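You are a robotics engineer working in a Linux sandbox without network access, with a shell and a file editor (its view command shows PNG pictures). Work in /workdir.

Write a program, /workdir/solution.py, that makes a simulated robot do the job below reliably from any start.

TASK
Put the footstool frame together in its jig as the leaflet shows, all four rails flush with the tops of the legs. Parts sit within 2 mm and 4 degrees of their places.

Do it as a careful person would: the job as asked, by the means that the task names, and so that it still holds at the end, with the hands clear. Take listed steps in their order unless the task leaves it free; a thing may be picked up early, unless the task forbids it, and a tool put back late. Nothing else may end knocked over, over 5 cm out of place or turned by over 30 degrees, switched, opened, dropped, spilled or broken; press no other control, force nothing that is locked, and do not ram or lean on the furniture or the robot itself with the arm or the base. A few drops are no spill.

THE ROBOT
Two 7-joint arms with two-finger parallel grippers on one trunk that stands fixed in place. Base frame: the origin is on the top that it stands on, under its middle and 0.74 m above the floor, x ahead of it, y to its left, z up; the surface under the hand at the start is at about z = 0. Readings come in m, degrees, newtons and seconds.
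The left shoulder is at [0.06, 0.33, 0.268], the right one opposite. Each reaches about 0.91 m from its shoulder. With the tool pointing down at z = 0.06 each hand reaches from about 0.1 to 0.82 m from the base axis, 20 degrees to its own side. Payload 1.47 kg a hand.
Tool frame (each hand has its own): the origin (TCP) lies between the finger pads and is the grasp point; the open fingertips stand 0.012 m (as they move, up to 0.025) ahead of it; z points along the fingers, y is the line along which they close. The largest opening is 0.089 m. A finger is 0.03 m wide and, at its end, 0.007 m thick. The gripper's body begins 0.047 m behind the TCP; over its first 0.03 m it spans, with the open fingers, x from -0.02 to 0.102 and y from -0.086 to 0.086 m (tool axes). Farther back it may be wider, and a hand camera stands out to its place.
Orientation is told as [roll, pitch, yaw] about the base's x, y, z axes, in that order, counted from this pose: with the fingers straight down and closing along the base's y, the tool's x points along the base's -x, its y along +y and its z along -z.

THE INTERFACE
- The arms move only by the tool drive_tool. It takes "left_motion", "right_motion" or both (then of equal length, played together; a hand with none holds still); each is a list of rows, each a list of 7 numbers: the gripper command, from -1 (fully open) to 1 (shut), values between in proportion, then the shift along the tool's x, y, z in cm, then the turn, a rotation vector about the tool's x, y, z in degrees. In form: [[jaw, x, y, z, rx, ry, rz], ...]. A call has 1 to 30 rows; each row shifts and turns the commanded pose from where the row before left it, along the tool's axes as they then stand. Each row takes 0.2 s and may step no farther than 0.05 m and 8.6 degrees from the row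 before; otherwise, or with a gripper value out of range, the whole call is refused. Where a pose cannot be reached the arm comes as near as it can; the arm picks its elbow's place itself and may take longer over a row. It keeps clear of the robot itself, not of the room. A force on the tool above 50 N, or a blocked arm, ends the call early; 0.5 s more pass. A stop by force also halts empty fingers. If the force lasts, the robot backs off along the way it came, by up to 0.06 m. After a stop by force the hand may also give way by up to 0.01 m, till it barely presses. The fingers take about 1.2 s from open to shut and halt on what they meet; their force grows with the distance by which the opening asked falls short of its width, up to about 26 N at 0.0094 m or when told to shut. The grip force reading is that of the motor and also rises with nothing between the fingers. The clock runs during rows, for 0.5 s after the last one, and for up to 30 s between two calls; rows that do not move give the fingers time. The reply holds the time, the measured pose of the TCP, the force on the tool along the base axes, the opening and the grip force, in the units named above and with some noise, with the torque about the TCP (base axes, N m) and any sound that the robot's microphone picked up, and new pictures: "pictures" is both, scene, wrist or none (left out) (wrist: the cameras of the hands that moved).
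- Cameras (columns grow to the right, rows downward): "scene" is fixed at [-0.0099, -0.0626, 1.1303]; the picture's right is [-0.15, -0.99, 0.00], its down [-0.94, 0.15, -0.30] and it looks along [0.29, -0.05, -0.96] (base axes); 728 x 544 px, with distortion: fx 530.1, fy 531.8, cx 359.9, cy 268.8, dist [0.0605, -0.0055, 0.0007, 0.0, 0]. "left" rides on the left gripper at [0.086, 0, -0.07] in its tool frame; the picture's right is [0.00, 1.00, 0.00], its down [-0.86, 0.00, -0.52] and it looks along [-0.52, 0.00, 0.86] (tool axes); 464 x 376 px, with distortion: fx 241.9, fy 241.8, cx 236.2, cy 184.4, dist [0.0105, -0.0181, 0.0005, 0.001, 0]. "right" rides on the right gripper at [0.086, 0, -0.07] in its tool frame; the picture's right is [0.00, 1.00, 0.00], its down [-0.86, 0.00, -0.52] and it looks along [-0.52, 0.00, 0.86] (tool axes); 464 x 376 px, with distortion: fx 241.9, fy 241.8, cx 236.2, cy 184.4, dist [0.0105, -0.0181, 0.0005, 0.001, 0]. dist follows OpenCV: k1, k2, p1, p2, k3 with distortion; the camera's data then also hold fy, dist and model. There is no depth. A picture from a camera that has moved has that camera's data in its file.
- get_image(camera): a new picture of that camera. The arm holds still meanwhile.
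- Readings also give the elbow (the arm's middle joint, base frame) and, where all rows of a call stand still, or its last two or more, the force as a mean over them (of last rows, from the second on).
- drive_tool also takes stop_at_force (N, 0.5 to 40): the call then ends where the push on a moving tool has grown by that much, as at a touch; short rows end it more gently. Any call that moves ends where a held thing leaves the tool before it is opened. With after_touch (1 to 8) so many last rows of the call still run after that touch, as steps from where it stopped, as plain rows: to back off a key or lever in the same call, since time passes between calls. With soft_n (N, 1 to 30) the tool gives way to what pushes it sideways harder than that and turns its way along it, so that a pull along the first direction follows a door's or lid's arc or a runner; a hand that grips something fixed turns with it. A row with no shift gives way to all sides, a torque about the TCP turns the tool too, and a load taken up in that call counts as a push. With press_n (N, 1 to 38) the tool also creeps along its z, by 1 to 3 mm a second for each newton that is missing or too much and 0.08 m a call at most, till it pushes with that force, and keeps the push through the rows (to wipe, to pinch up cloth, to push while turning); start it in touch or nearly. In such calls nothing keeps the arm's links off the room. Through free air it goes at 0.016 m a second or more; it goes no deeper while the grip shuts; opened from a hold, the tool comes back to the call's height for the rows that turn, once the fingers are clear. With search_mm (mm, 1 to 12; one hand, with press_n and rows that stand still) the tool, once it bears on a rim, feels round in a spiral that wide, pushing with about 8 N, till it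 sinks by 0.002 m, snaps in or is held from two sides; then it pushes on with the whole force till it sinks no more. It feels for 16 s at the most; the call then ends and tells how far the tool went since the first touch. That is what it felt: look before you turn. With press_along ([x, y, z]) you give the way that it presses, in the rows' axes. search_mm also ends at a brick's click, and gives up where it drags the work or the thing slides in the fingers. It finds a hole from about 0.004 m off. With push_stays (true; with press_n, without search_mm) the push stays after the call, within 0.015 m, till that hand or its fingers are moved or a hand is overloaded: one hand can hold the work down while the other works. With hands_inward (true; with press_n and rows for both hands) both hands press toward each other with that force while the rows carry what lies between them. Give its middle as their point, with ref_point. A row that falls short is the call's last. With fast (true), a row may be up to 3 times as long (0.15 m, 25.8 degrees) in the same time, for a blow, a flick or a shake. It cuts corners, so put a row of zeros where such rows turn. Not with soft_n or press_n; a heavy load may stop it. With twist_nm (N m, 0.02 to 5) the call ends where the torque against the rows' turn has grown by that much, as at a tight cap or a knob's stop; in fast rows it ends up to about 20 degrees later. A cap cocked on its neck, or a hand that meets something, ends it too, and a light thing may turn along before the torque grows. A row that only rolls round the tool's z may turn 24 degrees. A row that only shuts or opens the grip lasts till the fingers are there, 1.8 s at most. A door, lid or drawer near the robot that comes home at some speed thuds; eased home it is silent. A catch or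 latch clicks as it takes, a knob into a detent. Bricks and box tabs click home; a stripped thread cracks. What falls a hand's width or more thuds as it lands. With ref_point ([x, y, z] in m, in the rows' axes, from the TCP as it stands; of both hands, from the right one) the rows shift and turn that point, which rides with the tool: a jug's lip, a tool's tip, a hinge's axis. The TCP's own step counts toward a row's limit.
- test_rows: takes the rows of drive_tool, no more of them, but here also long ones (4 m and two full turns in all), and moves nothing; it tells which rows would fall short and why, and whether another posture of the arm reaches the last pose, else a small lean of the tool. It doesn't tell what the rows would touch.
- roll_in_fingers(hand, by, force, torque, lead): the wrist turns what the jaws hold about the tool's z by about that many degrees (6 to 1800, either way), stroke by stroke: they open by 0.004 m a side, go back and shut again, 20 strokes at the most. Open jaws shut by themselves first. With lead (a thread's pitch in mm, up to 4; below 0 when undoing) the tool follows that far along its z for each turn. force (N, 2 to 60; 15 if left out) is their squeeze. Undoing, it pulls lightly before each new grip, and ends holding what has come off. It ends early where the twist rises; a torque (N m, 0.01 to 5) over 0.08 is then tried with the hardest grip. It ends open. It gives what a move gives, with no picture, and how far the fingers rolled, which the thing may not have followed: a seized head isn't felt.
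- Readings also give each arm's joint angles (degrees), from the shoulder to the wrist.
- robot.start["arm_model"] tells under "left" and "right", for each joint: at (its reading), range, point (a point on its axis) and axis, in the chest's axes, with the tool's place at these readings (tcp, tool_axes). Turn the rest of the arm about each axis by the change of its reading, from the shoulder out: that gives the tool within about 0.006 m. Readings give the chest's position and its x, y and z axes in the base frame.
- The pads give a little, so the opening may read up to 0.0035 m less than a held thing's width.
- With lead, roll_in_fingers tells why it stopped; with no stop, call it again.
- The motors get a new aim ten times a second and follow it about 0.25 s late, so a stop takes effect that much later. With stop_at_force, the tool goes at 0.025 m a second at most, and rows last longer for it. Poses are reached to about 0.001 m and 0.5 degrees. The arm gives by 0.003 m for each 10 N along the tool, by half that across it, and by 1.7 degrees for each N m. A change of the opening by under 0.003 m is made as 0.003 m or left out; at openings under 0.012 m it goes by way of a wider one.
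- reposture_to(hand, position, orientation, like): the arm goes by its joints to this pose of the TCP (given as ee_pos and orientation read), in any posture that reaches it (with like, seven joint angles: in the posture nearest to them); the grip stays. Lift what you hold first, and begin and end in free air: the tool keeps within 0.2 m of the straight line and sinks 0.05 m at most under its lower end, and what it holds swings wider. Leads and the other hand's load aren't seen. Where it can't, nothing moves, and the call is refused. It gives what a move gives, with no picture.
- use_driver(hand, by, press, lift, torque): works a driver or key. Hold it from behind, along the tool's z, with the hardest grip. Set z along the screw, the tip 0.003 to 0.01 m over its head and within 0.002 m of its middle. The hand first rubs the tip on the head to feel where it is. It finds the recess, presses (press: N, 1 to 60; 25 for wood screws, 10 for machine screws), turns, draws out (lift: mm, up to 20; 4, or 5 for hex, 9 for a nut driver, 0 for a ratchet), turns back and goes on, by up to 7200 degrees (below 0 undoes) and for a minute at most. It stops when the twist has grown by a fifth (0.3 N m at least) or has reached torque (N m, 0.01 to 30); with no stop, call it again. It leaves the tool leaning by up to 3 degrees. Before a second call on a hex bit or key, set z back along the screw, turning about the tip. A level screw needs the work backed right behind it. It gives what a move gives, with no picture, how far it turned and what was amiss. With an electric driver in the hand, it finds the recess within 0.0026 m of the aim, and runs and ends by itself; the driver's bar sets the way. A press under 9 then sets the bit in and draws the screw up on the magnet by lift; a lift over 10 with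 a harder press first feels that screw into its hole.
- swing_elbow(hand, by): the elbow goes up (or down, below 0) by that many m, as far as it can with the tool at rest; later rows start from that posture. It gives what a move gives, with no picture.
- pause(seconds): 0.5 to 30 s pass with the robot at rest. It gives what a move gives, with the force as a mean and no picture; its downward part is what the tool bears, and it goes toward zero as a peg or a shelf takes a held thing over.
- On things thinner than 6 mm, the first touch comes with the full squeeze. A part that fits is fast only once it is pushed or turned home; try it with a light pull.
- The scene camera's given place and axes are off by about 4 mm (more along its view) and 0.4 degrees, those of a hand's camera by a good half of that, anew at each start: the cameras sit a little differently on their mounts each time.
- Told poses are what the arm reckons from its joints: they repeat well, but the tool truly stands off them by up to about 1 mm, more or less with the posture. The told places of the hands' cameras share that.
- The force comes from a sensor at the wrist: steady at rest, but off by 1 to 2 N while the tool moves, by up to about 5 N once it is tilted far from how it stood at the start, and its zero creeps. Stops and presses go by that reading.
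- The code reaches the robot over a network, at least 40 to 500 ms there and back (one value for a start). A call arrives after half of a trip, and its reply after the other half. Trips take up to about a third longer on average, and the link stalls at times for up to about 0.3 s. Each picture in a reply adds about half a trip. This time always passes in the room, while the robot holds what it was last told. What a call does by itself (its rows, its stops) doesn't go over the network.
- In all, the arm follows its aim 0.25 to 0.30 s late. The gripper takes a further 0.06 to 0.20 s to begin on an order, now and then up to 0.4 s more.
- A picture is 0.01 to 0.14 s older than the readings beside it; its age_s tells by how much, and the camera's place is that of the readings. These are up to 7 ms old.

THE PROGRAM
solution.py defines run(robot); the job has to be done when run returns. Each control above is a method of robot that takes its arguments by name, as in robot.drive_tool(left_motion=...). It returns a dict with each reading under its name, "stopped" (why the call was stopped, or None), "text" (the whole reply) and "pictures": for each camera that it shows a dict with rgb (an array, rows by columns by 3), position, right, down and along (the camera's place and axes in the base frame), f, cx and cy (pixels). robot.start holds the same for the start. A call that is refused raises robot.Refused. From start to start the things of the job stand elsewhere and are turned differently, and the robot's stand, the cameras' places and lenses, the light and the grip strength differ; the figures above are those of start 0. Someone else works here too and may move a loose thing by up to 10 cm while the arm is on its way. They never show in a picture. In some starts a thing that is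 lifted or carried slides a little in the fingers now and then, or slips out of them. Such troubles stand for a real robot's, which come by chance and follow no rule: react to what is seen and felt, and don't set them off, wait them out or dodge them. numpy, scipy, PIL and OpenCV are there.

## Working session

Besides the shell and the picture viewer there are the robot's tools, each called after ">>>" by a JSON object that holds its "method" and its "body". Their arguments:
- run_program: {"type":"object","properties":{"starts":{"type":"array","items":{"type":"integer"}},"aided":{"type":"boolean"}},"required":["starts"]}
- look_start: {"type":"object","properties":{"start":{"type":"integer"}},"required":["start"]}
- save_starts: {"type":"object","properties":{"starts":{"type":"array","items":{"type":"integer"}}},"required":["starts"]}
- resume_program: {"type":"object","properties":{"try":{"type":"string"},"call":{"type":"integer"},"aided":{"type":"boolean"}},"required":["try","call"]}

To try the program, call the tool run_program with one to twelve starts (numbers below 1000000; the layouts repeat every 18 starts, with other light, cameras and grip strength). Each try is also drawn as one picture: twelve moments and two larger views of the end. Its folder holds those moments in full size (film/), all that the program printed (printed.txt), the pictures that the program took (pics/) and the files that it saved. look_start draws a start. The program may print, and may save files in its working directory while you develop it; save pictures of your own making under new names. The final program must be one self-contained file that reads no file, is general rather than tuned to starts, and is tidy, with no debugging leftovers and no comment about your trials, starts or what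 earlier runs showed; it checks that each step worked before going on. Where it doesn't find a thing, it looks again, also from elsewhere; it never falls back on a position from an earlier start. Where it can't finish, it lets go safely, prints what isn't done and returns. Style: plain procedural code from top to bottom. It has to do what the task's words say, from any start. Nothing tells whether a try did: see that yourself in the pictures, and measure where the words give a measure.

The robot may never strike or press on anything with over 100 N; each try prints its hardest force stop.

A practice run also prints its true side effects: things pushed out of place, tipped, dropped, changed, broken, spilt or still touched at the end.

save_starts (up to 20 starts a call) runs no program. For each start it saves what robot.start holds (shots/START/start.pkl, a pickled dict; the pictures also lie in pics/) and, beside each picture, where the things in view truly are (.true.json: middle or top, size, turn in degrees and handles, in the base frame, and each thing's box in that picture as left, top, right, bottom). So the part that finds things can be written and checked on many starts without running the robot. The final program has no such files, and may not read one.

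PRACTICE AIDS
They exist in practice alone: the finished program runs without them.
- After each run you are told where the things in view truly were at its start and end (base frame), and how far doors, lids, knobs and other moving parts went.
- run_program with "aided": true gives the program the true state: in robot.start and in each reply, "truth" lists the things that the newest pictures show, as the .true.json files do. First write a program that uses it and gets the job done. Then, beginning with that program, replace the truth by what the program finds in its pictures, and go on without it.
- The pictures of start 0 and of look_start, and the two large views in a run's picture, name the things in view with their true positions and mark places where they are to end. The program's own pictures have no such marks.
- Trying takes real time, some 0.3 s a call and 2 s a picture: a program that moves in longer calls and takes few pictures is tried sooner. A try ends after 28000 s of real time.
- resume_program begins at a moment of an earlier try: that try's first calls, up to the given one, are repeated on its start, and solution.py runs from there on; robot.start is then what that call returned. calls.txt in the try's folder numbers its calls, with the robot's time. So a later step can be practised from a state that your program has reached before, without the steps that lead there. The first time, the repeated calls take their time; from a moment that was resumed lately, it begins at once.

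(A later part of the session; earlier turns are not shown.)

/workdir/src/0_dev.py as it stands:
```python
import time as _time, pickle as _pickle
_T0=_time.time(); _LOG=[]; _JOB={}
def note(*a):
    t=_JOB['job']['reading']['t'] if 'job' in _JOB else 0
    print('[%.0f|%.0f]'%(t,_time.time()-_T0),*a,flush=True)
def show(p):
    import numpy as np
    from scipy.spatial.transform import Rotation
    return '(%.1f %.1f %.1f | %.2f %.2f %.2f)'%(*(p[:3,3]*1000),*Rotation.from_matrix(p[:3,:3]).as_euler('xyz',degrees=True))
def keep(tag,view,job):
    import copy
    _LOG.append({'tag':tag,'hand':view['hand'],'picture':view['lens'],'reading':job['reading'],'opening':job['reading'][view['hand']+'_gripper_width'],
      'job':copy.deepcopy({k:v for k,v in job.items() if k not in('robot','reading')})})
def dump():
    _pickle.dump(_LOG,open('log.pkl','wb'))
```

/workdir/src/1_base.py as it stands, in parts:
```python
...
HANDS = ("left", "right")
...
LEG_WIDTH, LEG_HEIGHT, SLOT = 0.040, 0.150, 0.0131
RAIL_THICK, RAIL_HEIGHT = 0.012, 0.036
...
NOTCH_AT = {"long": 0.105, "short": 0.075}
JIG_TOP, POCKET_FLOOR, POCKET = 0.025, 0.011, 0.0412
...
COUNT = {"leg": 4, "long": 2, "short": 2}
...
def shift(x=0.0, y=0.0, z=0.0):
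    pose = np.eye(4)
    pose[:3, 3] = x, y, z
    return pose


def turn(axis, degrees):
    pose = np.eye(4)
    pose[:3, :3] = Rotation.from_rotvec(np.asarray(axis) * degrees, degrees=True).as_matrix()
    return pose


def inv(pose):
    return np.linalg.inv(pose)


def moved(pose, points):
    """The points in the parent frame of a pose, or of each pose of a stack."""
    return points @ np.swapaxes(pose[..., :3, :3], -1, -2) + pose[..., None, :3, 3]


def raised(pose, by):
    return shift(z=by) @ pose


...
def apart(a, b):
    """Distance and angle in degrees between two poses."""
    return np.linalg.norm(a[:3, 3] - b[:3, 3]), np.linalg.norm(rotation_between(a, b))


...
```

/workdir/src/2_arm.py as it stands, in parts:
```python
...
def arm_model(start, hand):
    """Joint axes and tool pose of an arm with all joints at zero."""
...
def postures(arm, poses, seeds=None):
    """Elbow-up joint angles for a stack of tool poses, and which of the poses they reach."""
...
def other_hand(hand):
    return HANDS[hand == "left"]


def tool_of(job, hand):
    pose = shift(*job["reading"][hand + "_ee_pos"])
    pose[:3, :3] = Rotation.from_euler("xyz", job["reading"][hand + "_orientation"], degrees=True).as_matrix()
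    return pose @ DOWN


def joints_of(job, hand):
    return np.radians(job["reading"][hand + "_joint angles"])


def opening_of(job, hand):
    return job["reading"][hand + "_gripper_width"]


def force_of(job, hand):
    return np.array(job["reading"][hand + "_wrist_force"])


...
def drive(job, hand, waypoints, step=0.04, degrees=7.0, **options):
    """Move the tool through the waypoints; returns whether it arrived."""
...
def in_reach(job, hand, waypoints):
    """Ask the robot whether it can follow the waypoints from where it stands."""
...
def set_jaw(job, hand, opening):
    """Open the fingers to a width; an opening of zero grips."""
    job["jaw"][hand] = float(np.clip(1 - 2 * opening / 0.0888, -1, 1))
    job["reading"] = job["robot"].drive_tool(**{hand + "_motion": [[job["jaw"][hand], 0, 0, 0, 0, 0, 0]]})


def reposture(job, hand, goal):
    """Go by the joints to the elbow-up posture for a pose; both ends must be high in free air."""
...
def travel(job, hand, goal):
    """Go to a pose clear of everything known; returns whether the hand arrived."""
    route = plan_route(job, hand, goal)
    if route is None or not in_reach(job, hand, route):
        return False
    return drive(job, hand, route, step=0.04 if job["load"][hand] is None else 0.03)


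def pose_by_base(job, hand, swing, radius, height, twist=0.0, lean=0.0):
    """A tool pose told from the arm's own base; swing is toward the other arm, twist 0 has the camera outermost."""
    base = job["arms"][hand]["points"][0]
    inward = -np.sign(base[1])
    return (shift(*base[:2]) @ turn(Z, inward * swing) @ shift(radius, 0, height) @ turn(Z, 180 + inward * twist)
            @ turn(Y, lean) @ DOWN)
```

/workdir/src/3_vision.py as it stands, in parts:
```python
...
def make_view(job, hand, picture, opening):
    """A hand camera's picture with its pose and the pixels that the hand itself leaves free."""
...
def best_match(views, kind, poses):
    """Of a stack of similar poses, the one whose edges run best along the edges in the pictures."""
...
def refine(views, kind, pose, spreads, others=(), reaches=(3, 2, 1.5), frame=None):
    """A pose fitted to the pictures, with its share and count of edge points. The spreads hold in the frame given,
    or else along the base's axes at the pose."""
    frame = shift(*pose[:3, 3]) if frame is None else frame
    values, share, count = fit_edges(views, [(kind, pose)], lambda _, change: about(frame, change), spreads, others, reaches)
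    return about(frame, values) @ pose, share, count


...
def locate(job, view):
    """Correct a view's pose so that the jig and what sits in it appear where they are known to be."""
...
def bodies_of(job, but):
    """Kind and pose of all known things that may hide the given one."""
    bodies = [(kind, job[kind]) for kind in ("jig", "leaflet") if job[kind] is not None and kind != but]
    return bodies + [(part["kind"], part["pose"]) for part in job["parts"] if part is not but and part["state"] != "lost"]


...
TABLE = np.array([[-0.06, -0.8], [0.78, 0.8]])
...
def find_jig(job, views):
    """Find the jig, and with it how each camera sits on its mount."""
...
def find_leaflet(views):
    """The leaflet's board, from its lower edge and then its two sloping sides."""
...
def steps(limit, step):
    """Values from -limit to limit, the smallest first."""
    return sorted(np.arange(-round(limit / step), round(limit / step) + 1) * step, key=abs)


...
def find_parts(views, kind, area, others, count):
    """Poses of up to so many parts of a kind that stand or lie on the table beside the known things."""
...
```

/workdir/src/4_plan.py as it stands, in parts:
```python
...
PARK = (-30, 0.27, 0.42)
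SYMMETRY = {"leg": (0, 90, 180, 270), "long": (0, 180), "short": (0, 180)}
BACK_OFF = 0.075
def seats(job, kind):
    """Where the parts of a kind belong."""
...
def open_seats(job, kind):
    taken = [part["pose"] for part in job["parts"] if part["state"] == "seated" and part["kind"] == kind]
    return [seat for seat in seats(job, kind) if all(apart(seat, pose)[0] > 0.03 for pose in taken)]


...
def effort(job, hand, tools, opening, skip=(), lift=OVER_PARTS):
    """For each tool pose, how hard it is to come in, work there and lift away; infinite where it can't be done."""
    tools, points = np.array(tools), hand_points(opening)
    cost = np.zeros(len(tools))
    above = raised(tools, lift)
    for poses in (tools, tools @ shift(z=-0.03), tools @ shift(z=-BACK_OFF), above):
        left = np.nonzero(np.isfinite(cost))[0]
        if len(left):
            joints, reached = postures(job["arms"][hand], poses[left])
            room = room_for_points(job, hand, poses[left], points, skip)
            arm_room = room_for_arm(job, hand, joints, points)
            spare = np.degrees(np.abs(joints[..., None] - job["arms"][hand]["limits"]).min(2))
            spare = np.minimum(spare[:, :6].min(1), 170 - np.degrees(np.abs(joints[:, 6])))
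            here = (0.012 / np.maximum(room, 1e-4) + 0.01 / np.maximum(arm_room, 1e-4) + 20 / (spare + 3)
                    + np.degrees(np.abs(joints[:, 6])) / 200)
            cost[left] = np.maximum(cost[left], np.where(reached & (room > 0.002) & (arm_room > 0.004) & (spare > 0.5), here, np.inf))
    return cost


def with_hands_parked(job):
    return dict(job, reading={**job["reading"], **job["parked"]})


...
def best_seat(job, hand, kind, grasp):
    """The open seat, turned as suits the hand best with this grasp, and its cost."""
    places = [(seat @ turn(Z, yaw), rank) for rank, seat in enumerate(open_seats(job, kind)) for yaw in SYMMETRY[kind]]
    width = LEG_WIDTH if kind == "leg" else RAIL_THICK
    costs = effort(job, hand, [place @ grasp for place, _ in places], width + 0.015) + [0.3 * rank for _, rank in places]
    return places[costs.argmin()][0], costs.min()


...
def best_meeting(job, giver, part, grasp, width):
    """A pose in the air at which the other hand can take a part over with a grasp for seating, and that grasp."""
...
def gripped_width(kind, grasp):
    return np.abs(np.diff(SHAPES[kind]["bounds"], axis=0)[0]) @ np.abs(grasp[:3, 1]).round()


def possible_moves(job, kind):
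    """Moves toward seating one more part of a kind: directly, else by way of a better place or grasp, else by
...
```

```bash
cd /workdir && sed -i 's|20 / (spare + 3)|20 / (np.abs(spare) + 3)|' src/4_plan.py && cat > src/5_task.py <<'E'


# ---------------------------------------------------------------- looking

SURVEY = [(-40, 0.30, 0.42, 0, 15), (0, 0.36, 0.42, 0, 15), (35, 0.36, 0.42, 0, 15), (72, 0.30, 0.42, 0, 15),
          (50, 0.34, 0.40, 110, 5), (-20, 0.36, 0.40, -80, 5)]
SECOND_SURVEY = [(-70, 0.30, 0.36, 0, 10), (-30, 0.42, 0.36, 0, 20), (15, 0.46, 0.38, 0, 20), (50, 0.46, 0.36, 0, 10),
                 (60, 0.32, 0.34, 60, 0), (10, 0.26, 0.34, -60, 0)]


def look(job, hand, tag=''):
    job["reading"] = job["robot"].pause(seconds=0.5)
    view = make_view(job, hand, job["robot"].get_image(camera=hand)["pictures"][hand], opening_of(job, hand))
    view["reading"] = tool_of(job, hand)
    keep(tag, view, job)  # dev
    return view


def commanded(view, tool):
    """The pose to ask for so that the tool comes to a pose found in this view."""
    return view["reading"] @ inv(view["tool"]) @ tool


def park(job, hand):
    goal = pose_by_base(job, hand, *PARK)
    return apart(job["aim"][hand], goal)[0] < 0.01 or travel(job, hand, goal)


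def ease_elbow(job, hand):
    """Bring an empty arm that stands high back to the posture that the plans reckon with."""
    if job["load"][hand] is None and abs(np.degrees(joints_of(job, hand)[2])) > 10:
        reposture(job, hand, job["aim"][hand])


def tour(job, stations):
    """Views from both hands at the given stations."""
    views = []
    for hand in HANDS:
        park(job, other_hand(hand))
        set_jaw(job, hand, OPEN)
        for station in stations:
            if travel(job, hand, pose_by_base(job, hand, *station)):
                views.append(look(job, hand, 'tour'))
        park(job, hand)
        ease_elbow(job, hand)
    return views


def sits_right(job, part):
    """Whether a part is in one of its seats, well within what the task allows."""
    for seat, yaw in itertools.product(seats(job, part["kind"]), SYMMETRY[part["kind"]]):
        distance, angle = apart(seat @ turn(Z, yaw), part["pose"])
        if distance < 0.004 and angle < 4:
            return True
    return False


def remeasure(job, views, part):
    """Fit a seated part anew; returns whether it was seen where it belongs."""
    spreads = (0.0007, 0.0007, 0.0003, 0.15, 0.15, 1 if part["kind"] == "leg" else 0.4)
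    pose, share, count = refine(views, part["kind"], part["pose"], spreads, bodies_of(job, part), (2, 1.5))
    note('remeasure', part["kind"], show(inv(job["jig"]) @ pose), round(share, 2), count)  # dev
    if share > 0.45 and count > 40:
        part["pose"] = pose
    return share > 0.45 or count <= 40


def survey(job):
    """Find everything afresh, looking from more places if something is missing."""
    views = []
    for stations in (SURVEY, SECOND_SURVEY):
        views += tour(job, stations)
        if job["jig"] is None:
            find_jig(job, views)
        if job["jig"] is None:
            continue
        if job["leaflet"] is None:
            job["leaflet"] = find_leaflet(views)
        job["parts"] = [part for part in job["parts"] if part["state"] == "seated"]
        for kind, count in COUNT.items():
            missing = count - sum(part["kind"] == kind for part in job["parts"])
            if missing:
                job["parts"] += [{"kind": kind, "pose": pose, "state": "loose"}
                                 for pose in find_parts(views, kind, TABLE, bodies_of(job, None), missing)]
        if len(job["parts"]) == sum(COUNT.values()):
            return


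def recheck(job, view, part):
    """Fit a loose part anew in a close view; it counts as lost if it is no longer there."""
    pose, share, count = refine([view], part["kind"], part["pose"], (0.003, 0.003, 0.0005, 0.1, 0.1, 2),
                                bodies_of(job, part), (5, 3, 2, 1.5))
    note('recheck', part["kind"], show(inv(part["pose"]) @ pose), round(share, 2), count)  # dev
    if count > 30 and share > 0.5:
        part["pose"] = pose
        return True
    if count > 60 and share < 0.3:
        part["state"] = "lost"
    return False


# ---------------------------------------------------------------- taking and letting go

OPEN = 0.0888


def holds(job, hand):
    part = job["load"][hand]
    return abs(opening_of(job, hand) + 0.001 - part["width"]) < 0.004


def measure_grip(job, view, part, spreads, reaches=(3, 2, 1.5), start=None):
    """A held part's pose in the tool frame, and the share of its edges found there."""
    pose = view["tool"] @ (part["grip"] if start is None else start)
    pose, share, count = refine([view], part["kind"], pose, spreads, reaches=reaches, frame=view["tool"])
    return inv(view["tool"]) @ pose, share * (count > 15)


def follow_grip(job, view, part):
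    """Keep track of a held part that may have slid in the fingers; returns whether it was seen."""
    grip, share = measure_grip(job, view, part, (0.003, 0.0003, 0.003, 0.1, 2, 0.15))
    slides = np.array([view["tool"] @ shift(x, 0, z) @ turn(Y, pitch) @ part["grip"] for x in steps(0.012, 0.0015)
                       for z in steps(0.016, 0.002) for pitch in steps(8, 1)])
    start = inv(view["tool"]) @ best_match([view], part["kind"], slides)
    slid, slid_share = measure_grip(job, view, part, (0.003, 0.0003, 0.003, 0.1, 2, 0.15), start=start)
    note('grip', show(grip @ inv(part["grip"])), round(share, 2), 'slid', show(slid @ inv(part["grip"])), round(slid_share, 2))  # dev
    if slid_share > share + 0.05:
        grip, share = slid, slid_share
    distance, angle = apart(inv(grip), inv(part["grip"]))
    if distance < 0.001 and angle < 0.7:
        grip, share = measure_grip(job, view, part, (0.0005, 0.0003, 0.0002, 0.1, 0.15, 0.15), (2, 1.5))
    if share > 0.4:
        part["grip"], part["pose"] = grip, view["tool"] @ grip
    note('   grip now', show(grip), round(share, 2))  # dev
    return share > 0.4


def back_away(job, hand):
    drive(job, hand, [job["aim"][hand] @ shift(z=-0.01)], step=0.005)
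    drive(job, hand, [job["aim"][hand] @ shift(z=0.01 - BACK_OFF)], step=0.02)


def let_go(job, hand, opening):
    """Open the fingers and draw them off the part."""
    part, job["load"][hand] = job["load"][hand], None
    set_jaw(job, hand, part["width"] + 0.006)
    if opening > part["width"] + 0.009:
        set_jaw(job, hand, opening)
    back_away(job, hand)


def close_on(job, hand, part, grasp, z_spread):
    """Grip a part that lies between the fingers and see how it sits; returns whether it is held."""
    set_jaw(job, hand, 0)
    part["grip"], part["width"] = inv(grasp), gripped_width(part["kind"], grasp)
    job["load"][hand] = part
    view = look(job, hand, 'gripped')
    start = inv(view["tool"]) @ part["pose"]
    start[1, 3] = part["grip"][1, 3]
    grip, share = measure_grip(job, view, part, (0.002, 0.001, z_spread, 0.2, 0.2, 0.5), (5, 3, 2, 1.5), start)
    note('gripped', opening_of(job, hand), job["reading"][hand + "_grip_force"], show(grip), round(share, 2), force_of(job, hand))  # dev
    part["grip"] = grip
    return holds(job, hand)


def take(job, move):
    """Pick up a loose part; returns whether it is in the hand."""
    hand, part, grasp = move["hand"], move["part"], move["grasp"]
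    above = part["pose"] @ grasp @ shift(z=-BACK_OFF)
    set_jaw(job, hand, move["opening"])
    if not travel(job, hand, raised(above, max(0, 0.33 - above[2, 3]))):
        return False
    ease_elbow(job, hand)
    if not in_reach(job, hand, [above, part["pose"] @ grasp]) or not travel(job, hand, above):
        return False
    view = look(job, hand, 'above')
    near = [other for other in job["parts"] if other["state"] == "loose" and apart(other["pose"], part["pose"])[0] < 0.2]
    seen = [recheck(job, view, other) or other is not part for other in near]
    if not all(seen) or any(other["state"] == "lost" for other in near):
        part["state"] = "lost"
        return False
    goal = commanded(view, part["pose"] @ grasp)
    drive(job, hand, [goal @ shift(z=-BACK_OFF)])
    if drive(job, hand, [goal], step=0.005, stop_at_force=6) and recheck(job, look(job, hand, 'around'), part):
        if close_on(job, hand, part, grasp, 0.0005):
            part["state"] = "held"
            drive(job, hand, [raised(job["aim"][hand], 0.01)], step=0.005)
            return drive(job, hand, [raised(job["aim"][hand], 0.04)], step=0.02)
        job["load"][hand] = None
        set_jaw(job, hand, move["opening"])
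    part["state"] = "lost"
    back_away(job, hand)
    return False


def lower_to_rest(job, hand, goal):
    """Go down until the load rests on something; returns how far above the goal that is."""
    if job["aim"][hand][2, 3] < goal[2, 3] + 0.004 or drive(job, hand, [raised(goal, 0.003)], step=0.003, stop_at_force=4):
        drive(job, hand, [raised(goal, -0.003)], step=0.0007, stop_at_force=3)
    note('rests', round((tool_of(job, hand) - goal)[2, 3] * 1000, 1), force_of(job, hand))  # dev
    return tool_of(job, hand)[2, 3] - goal[2, 3]


def stand_down(job, hand, spot, opening):
    """Put the held part on a spot of the table."""
    part = job["load"][hand]
    if not travel(job, hand, raised(spot, 0.03) @ inv(part["grip"])):
        return False
    view = look(job, hand, 'spot')
    follow_grip(job, view, part)
    goal = commanded(view, spot @ inv(part["grip"]))
    drive(job, hand, [raised(goal, 0.02)], step=0.01)
    lower_to_rest(job, hand, goal)
    part["pose"], part["state"] = spot, "loose"
    let_go(job, hand, opening)
    return True


def pass_over(job, giver):
    """Pass the held part to the other hand in the air; returns whether that one has it now."""
    part, taker = job["load"][giver], other_hand(giver)
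    first = dict(part)
    pose, grasp, _ = best_meeting(with_hands_parked(job), giver, part, inv(part["grip"]), part["width"])
    if pose is None or not travel(job, giver, pose @ inv(part["grip"])):
        return False
    if not follow_grip(job, look(job, giver, 'offer'), part):
        return False
    set_jaw(job, taker, gripped_width(part["kind"], grasp) + 0.025)
    if not travel(job, taker, part["pose"] @ grasp @ shift(z=-BACK_OFF)):
        return False
    for back in (0.04, 0.0, 0.0):
        view = look(job, taker, 'meet')
        pose, share, count = refine([view], part["kind"], part["pose"], (0.002, 0.002, 0.002, 1, 1, 1), reaches=(6, 4, 2, 1.5))
        note('meet', show(inv(part["pose"]) @ pose), share, count)  # dev
        part["pose"] = pose
        if share < 0.4 or not drive(job, taker, [commanded(view, pose @ grasp @ shift(z=-back))], step=0.005, stop_at_force=5):
            back_away(job, taker)
            return False
    if not close_on(job, taker, part, grasp, 0.001):
        let_go(job, taker, OPEN)
        part.update(first)
        return False
    job["load"][giver] = first
    let_go(job, giver, first["width"] + 0.02)
    return park(job, giver)


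# ---------------------------------------------------------------- seating

RIMS = {"leg": [JIG_TOP - POCKET_FLOOR], "long": [RAIL_HEIGHT], "short": [RAIL_HEIGHT, RAIL_HEIGHT / 2]}


def fitted_seat(job, kind, seat, rim):
    """A seat moved to suit the parts that are in the jig, for passing the rim at that height above it."""
    if kind == "leg":
        return seat
    joints = []
    for end in moved(seat, np.outer([-1, 1], NOTCH_AT[kind] * X)):
        legs = [moved(part["pose"], [[0, 0, LEG_HEIGHT / 2 - RAIL_HEIGHT / 2]])[0]
                for part in job["parts"] if part["state"] == "seated" and part["kind"] == "leg"]
        notches = [notch for part in job["parts"] if part["state"] == "seated" and part["kind"] == "long"
                   for notch in moved(part["pose"], np.outer([-1, 1], NOTCH_AT["long"] * X))]
        nearest = [min(points, key=lambda point: np.linalg.norm(point - end)) for points in (legs, notches) if points]
        joints.append(nearest[0] if kind == "long" else np.average(nearest, axis=0, weights=(3, 1) if rim > 0.02 else (1, 3)))
    way = joints[1] - joints[0]
    return shift(*np.mean(joints, axis=0)[:2], seat[2, 3]) @ turn(Z, np.degrees(np.arctan2(way[1], way[0])))


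def sight_seat(job, hand):
    """A view placed against the jig, with the held part and the parts close below measured in it."""
    part, view = job["load"][hand], look(job, hand, 'seat')
    if not holds(job, hand) or not follow_grip(job, view, part):
        return None
    locate(job, view)
    part["pose"] = view["tool"] @ part["grip"]
    for other in job["parts"]:
        if part["kind"] != "leg" and other["state"] == "seated" and apart(other["pose"], view["camera"])[0] < 0.23:
            remeasure(job, [view], other)
    return view


def pass_rim(job, hand, seat, rim):
    """Tap the held part on a rim, a little differently each time, until it goes in. Returns the last view."""
    part = job["load"][hand]
    kind, first = part["kind"], rim == RIMS[part["kind"]][0]
    for attempt in range(40):
        if attempt % 4 == 0:
            if attempt and first:
                drive(job, hand, [raised(job["aim"][hand], 0.012)], step=0.006)
            view = sight_seat(job, hand)
            if view is None:
                return None
        aside = 0.00025 * np.sqrt(attempt) * np.exp(2.4j * attempt)
        target = fitted_seat(job, kind, seat, rim)
        hover = commanded(view, raised(target, rim + 0.002) @ shift(aside.real, aside.imag) @ inv(part["grip"]))
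        if attempt % 4 == 0 and first:
            drive(job, hand, [raised(hover, 0.008)], step=0.01, degrees=3)
        drive(job, hand, [hover], step=0.003, stop_at_force=4)
        free = force_of(job, hand)[2]
        def err(): return show(inv(target) @ view["tool"] @ inv(view["reading"]) @ tool_of(job, hand) @ part["grip"])  # dev
        before = err()  # dev
        arrived = drive(job, hand, [raised(hover, -0.005)], step=0.0008, stop_at_force=2.5)
        note('tap', attempt, before, err(), arrived, round(force_of(job, hand)[2] - free, 1), job["reading"][hand + "_wrist_torque"])  # dev
        if not holds(job, hand):
            return None
        if arrived and force_of(job, hand)[2] - free < 1.3:
            return view
        drive(job, hand, [hover], step=0.003)
    return None


def seat_load(job, hand):
    """Put the held part into a seat and let go; returns whether it is in."""
    part = job["load"][hand]
    kind = part["kind"]
    seat, cost = best_seat(with_hands_parked(job), hand, kind, inv(part["grip"]))
    if not np.isfinite(cost) or not travel(job, hand, raised(seat, RIMS[kind][0] + 0.02) @ inv(part["grip"])):
        return False
    for rim in RIMS[kind]:
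        view = pass_rim(job, hand, seat, rim)
        if view is None:
            return False
        target = fitted_seat(job, kind, seat, rim)
        goal = commanded(view, target @ inv(part["grip"]))
        if rim != RIMS[kind][-1]:
            drive(job, hand, [raised(goal, RIMS[kind][-1] + 0.003)], step=0.003, stop_at_force=4)
    if lower_to_rest(job, hand, goal) > 0.0025:
        return False
    part["pose"], part["state"] = target, "seated"
    let_go(job, hand, part["width"] + 0.02)
    set_jaw(job, hand, OPEN)
    view = look(job, hand, 'seated')
    locate(job, view)
    for other in job["parts"]:
        if other["state"] == "seated" and apart(other["pose"], part["pose"])[0] < 0.14:
            remeasure(job, [view], other)
    return True


# ---------------------------------------------------------------- the job

def carry_out(job, move):
    hand = move["hand"]
    note('MOVE', hand, move["part"]["kind"], show(move["part"]["pose"]), show(move["grasp"]), round(move["cost"], 1), move["opening"], list(move)[5:])  # dev
    park(job, other_hand(hand))
    if not take(job, move):
        return False
    if "spot" in move:
        return stand_down(job, hand, move["spot"], move["opening"])
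    if "pass" in move:
        if not pass_over(job, hand):
            return False
        hand = other_hand(hand)
    return seat_load(job, hand)


def run(robot):
    job = {"robot": robot, "reading": robot.start, "arms": {hand: arm_model(robot.start, hand) for hand in HANDS},
           "jig": None, "leaflet": None, "parts": [], "load": dict.fromkeys(HANDS), "jaw": dict.fromkeys(HANDS, -1.0),
           "camera_error": dict.fromkeys(HANDS, np.eye(4))}
    job["aim"] = {hand: tool_of(job, hand) for hand in HANDS}
    job["parked"] = {hand + "_joint angles": np.degrees(postures(job["arms"][hand], [pose_by_base(job, hand, *PARK)])[0][0])
                     for hand in HANDS}
    _JOB['job'] = job  # dev
    try:  # dev
        work(job)
    finally:  # dev
        dump()  # dev


def work(job):
    for hand in HANDS:
        drive(job, hand, [raised(job["aim"][hand], PARK[2] - job["aim"][hand][2, 3])])
    for hand in HANDS:
        reposture(job, hand, pose_by_base(job, hand, *PARK))
    survey(job)
    for kind in COUNT:
        while open_seats(job, kind):
            move = next(possible_moves(job, kind), None)
            if move is None or not carry_out(job, move):
                note('FAILED')
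                for hand in HANDS: look(job, hand, 'failed')
                return
    for hand in HANDS:
        park(job, hand)
    note('DONE')
E
cat > build.sh <<'E'
#!/bin/bash
cd /workdir; cat src/0_dev.py src/1_base.py src/2_arm.py src/3_vision.py src/4_plan.py src/5_task.py > solution.py; python -c "import ast;ast.parse(open('solution.py').read())"
E
chmod +x build.sh; ./build.sh
```

```text
(no output)
```

>>> {"method": "run_program", "body": {"starts": [9]}}

```text
start 9: the program ran to its end; ended at 145 s after 90 calls; force stops 0; side effects: stool leg is still touched; picture: runs/009_start9/film.png
truly, at the start (base frame, m): slotted leg middle [0.292, 0.153, 0.075], turned -100.0 degrees; slotted leg middle [0.356, 0.122, 0.075], turned -96.0 degrees; slotted leg middle [0.427, 0.231, 0.075], turned 79.0 degrees; long oak rail middle [0.362, -0.292, 0.018], turned -1.0 degrees; short walnut rail middle [0.324, -0.401, 0.018], turned -172.0 degrees; long oak rail middle [0.394, -0.343, 0.018], turned 5.0 degrees; short walnut rail middle [0.281, -0.541, 0.018], turned 158.0 degrees; footstool leaflet middle [0.578, -0.018, 0.133], turned -94.0 degrees
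truly, at the end (base frame, m): slotted leg middle [0.292, 0.153, 0.075], turned -100.0 degrees; slotted leg middle [0.181, 0.076, 0.075], turned 113.0 degrees; slotted leg middle [0.356, 0.122, 0.075], turned -96.0 degrees; slotted leg middle [0.405, -0.206, 0.098], turned 0.0 degrees; long oak rail middle [0.362, -0.292, 0.018], turned -1.0 degrees; short walnut rail middle [0.324, -0.401, 0.018], turned -172.0 degrees; long oak rail middle [0.394, -0.343, 0.018], turned 5.0 degrees; short walnut rail middle [0.281, -0.541, 0.018], turned 158.0 degrees; footstool leaflet middle [0.578, -0.018, 0.133], turned -94.0 degrees
[82|102] jig (330.7 -99.8 0.3 | -0.00 -0.01 0.02) 0.97 (-0.7 0.1 2.7 | 0.21 -0.08 0.04) (1.6 -1.6 0.0 | 0.13 0.25 0.35)
[82|103] leaflet (482.4 -11.4 5.1 | -0.01 30.00 -3.64) 0.95 625
[82|107] found leg (427.8 230.4 74.9 | -0.02 0.00 79.24) 0.89
[82|107] found leg (356.3 121.6 74.8 | -0.02 0.02 83.93) 0.88
[82|107] found leg (182.2 76.2 74.6 | -0.01 0.02 22.69) 0.86
[82|107] found leg (293.0 152.7 74.9 | 0.01 -0.00 79.01) 0.85
[82|112] found long (394.2 -342.7 17.9 | 0.00 0.01 5.51) 0.88
[82|112] found long (362.3 -291.4 17.8 | 0.00 0.00 -0.80) 0.88
[82|117] found short (324.8 -400.9 18.3 | -0.00 0.01 8.25) 0.88
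[82|117] found short (281.4 -540.1 18.5 | 0.01 -0.00 157.65) 0.85
[82|126] MOVE left leg (427.8 230.4 74.9 | -0.02 0.00 79.24) (0.0 0.0 50.0 | 180.00 0.00 -90.00) 1.8 0.06 []
[117|150] recheck leg (-0.0 1.2 -0.4 | 0.01 -0.01 -0.04) 0.96 134
[117|150] recheck leg (-0.6 1.7 -0.8 | 0.00 0.04 -0.62) 0.93 227
[117|150] recheck leg (-0.4 1.1 0.0 | -0.00 0.00 0.13) 0.96 31
[123|156] recheck leg (-0.2 1.2 -0.0 | -0.02 -0.04 -0.04) 0.8 148
[126|161] gripped 0.04 27.7 (-1.3 0.5 50.4 | 179.83 0.05 -89.93) 0.85 [-0.2 -0.1  0.2]
[136|176] grip (-0.1 0.0 0.1 | -0.00 0.26 0.04) 0.97 slid (-0.1 0.0 0.1 | -0.00 0.26 0.04) 0.97
[136|176]    grip now (-1.2 0.5 50.4 | 179.72 0.04 -89.90) 0.96
[136|176] locate [ 1.63 -0.4  -0.45  0.01 -0.05 -0.04] 1.0 168
[141|183] tap 0 (0.5 -0.2 16.1 | -0.14 -0.12 0.03) (0.4 0.0 11.3 | -0.04 -0.22 0.03) True 1.1 [0.06, -0.04, 0.01]
[142|184] not arrived left 8.3 0.2 stopped in row 3 (left hand): the force on the tool changed by as much as was asked; the commanded pose now lies on the row's line, as far along as the tool got
[142|184] rests 11.2 [-0.1  0.2 -1.3]
[142|184] FAILED
```

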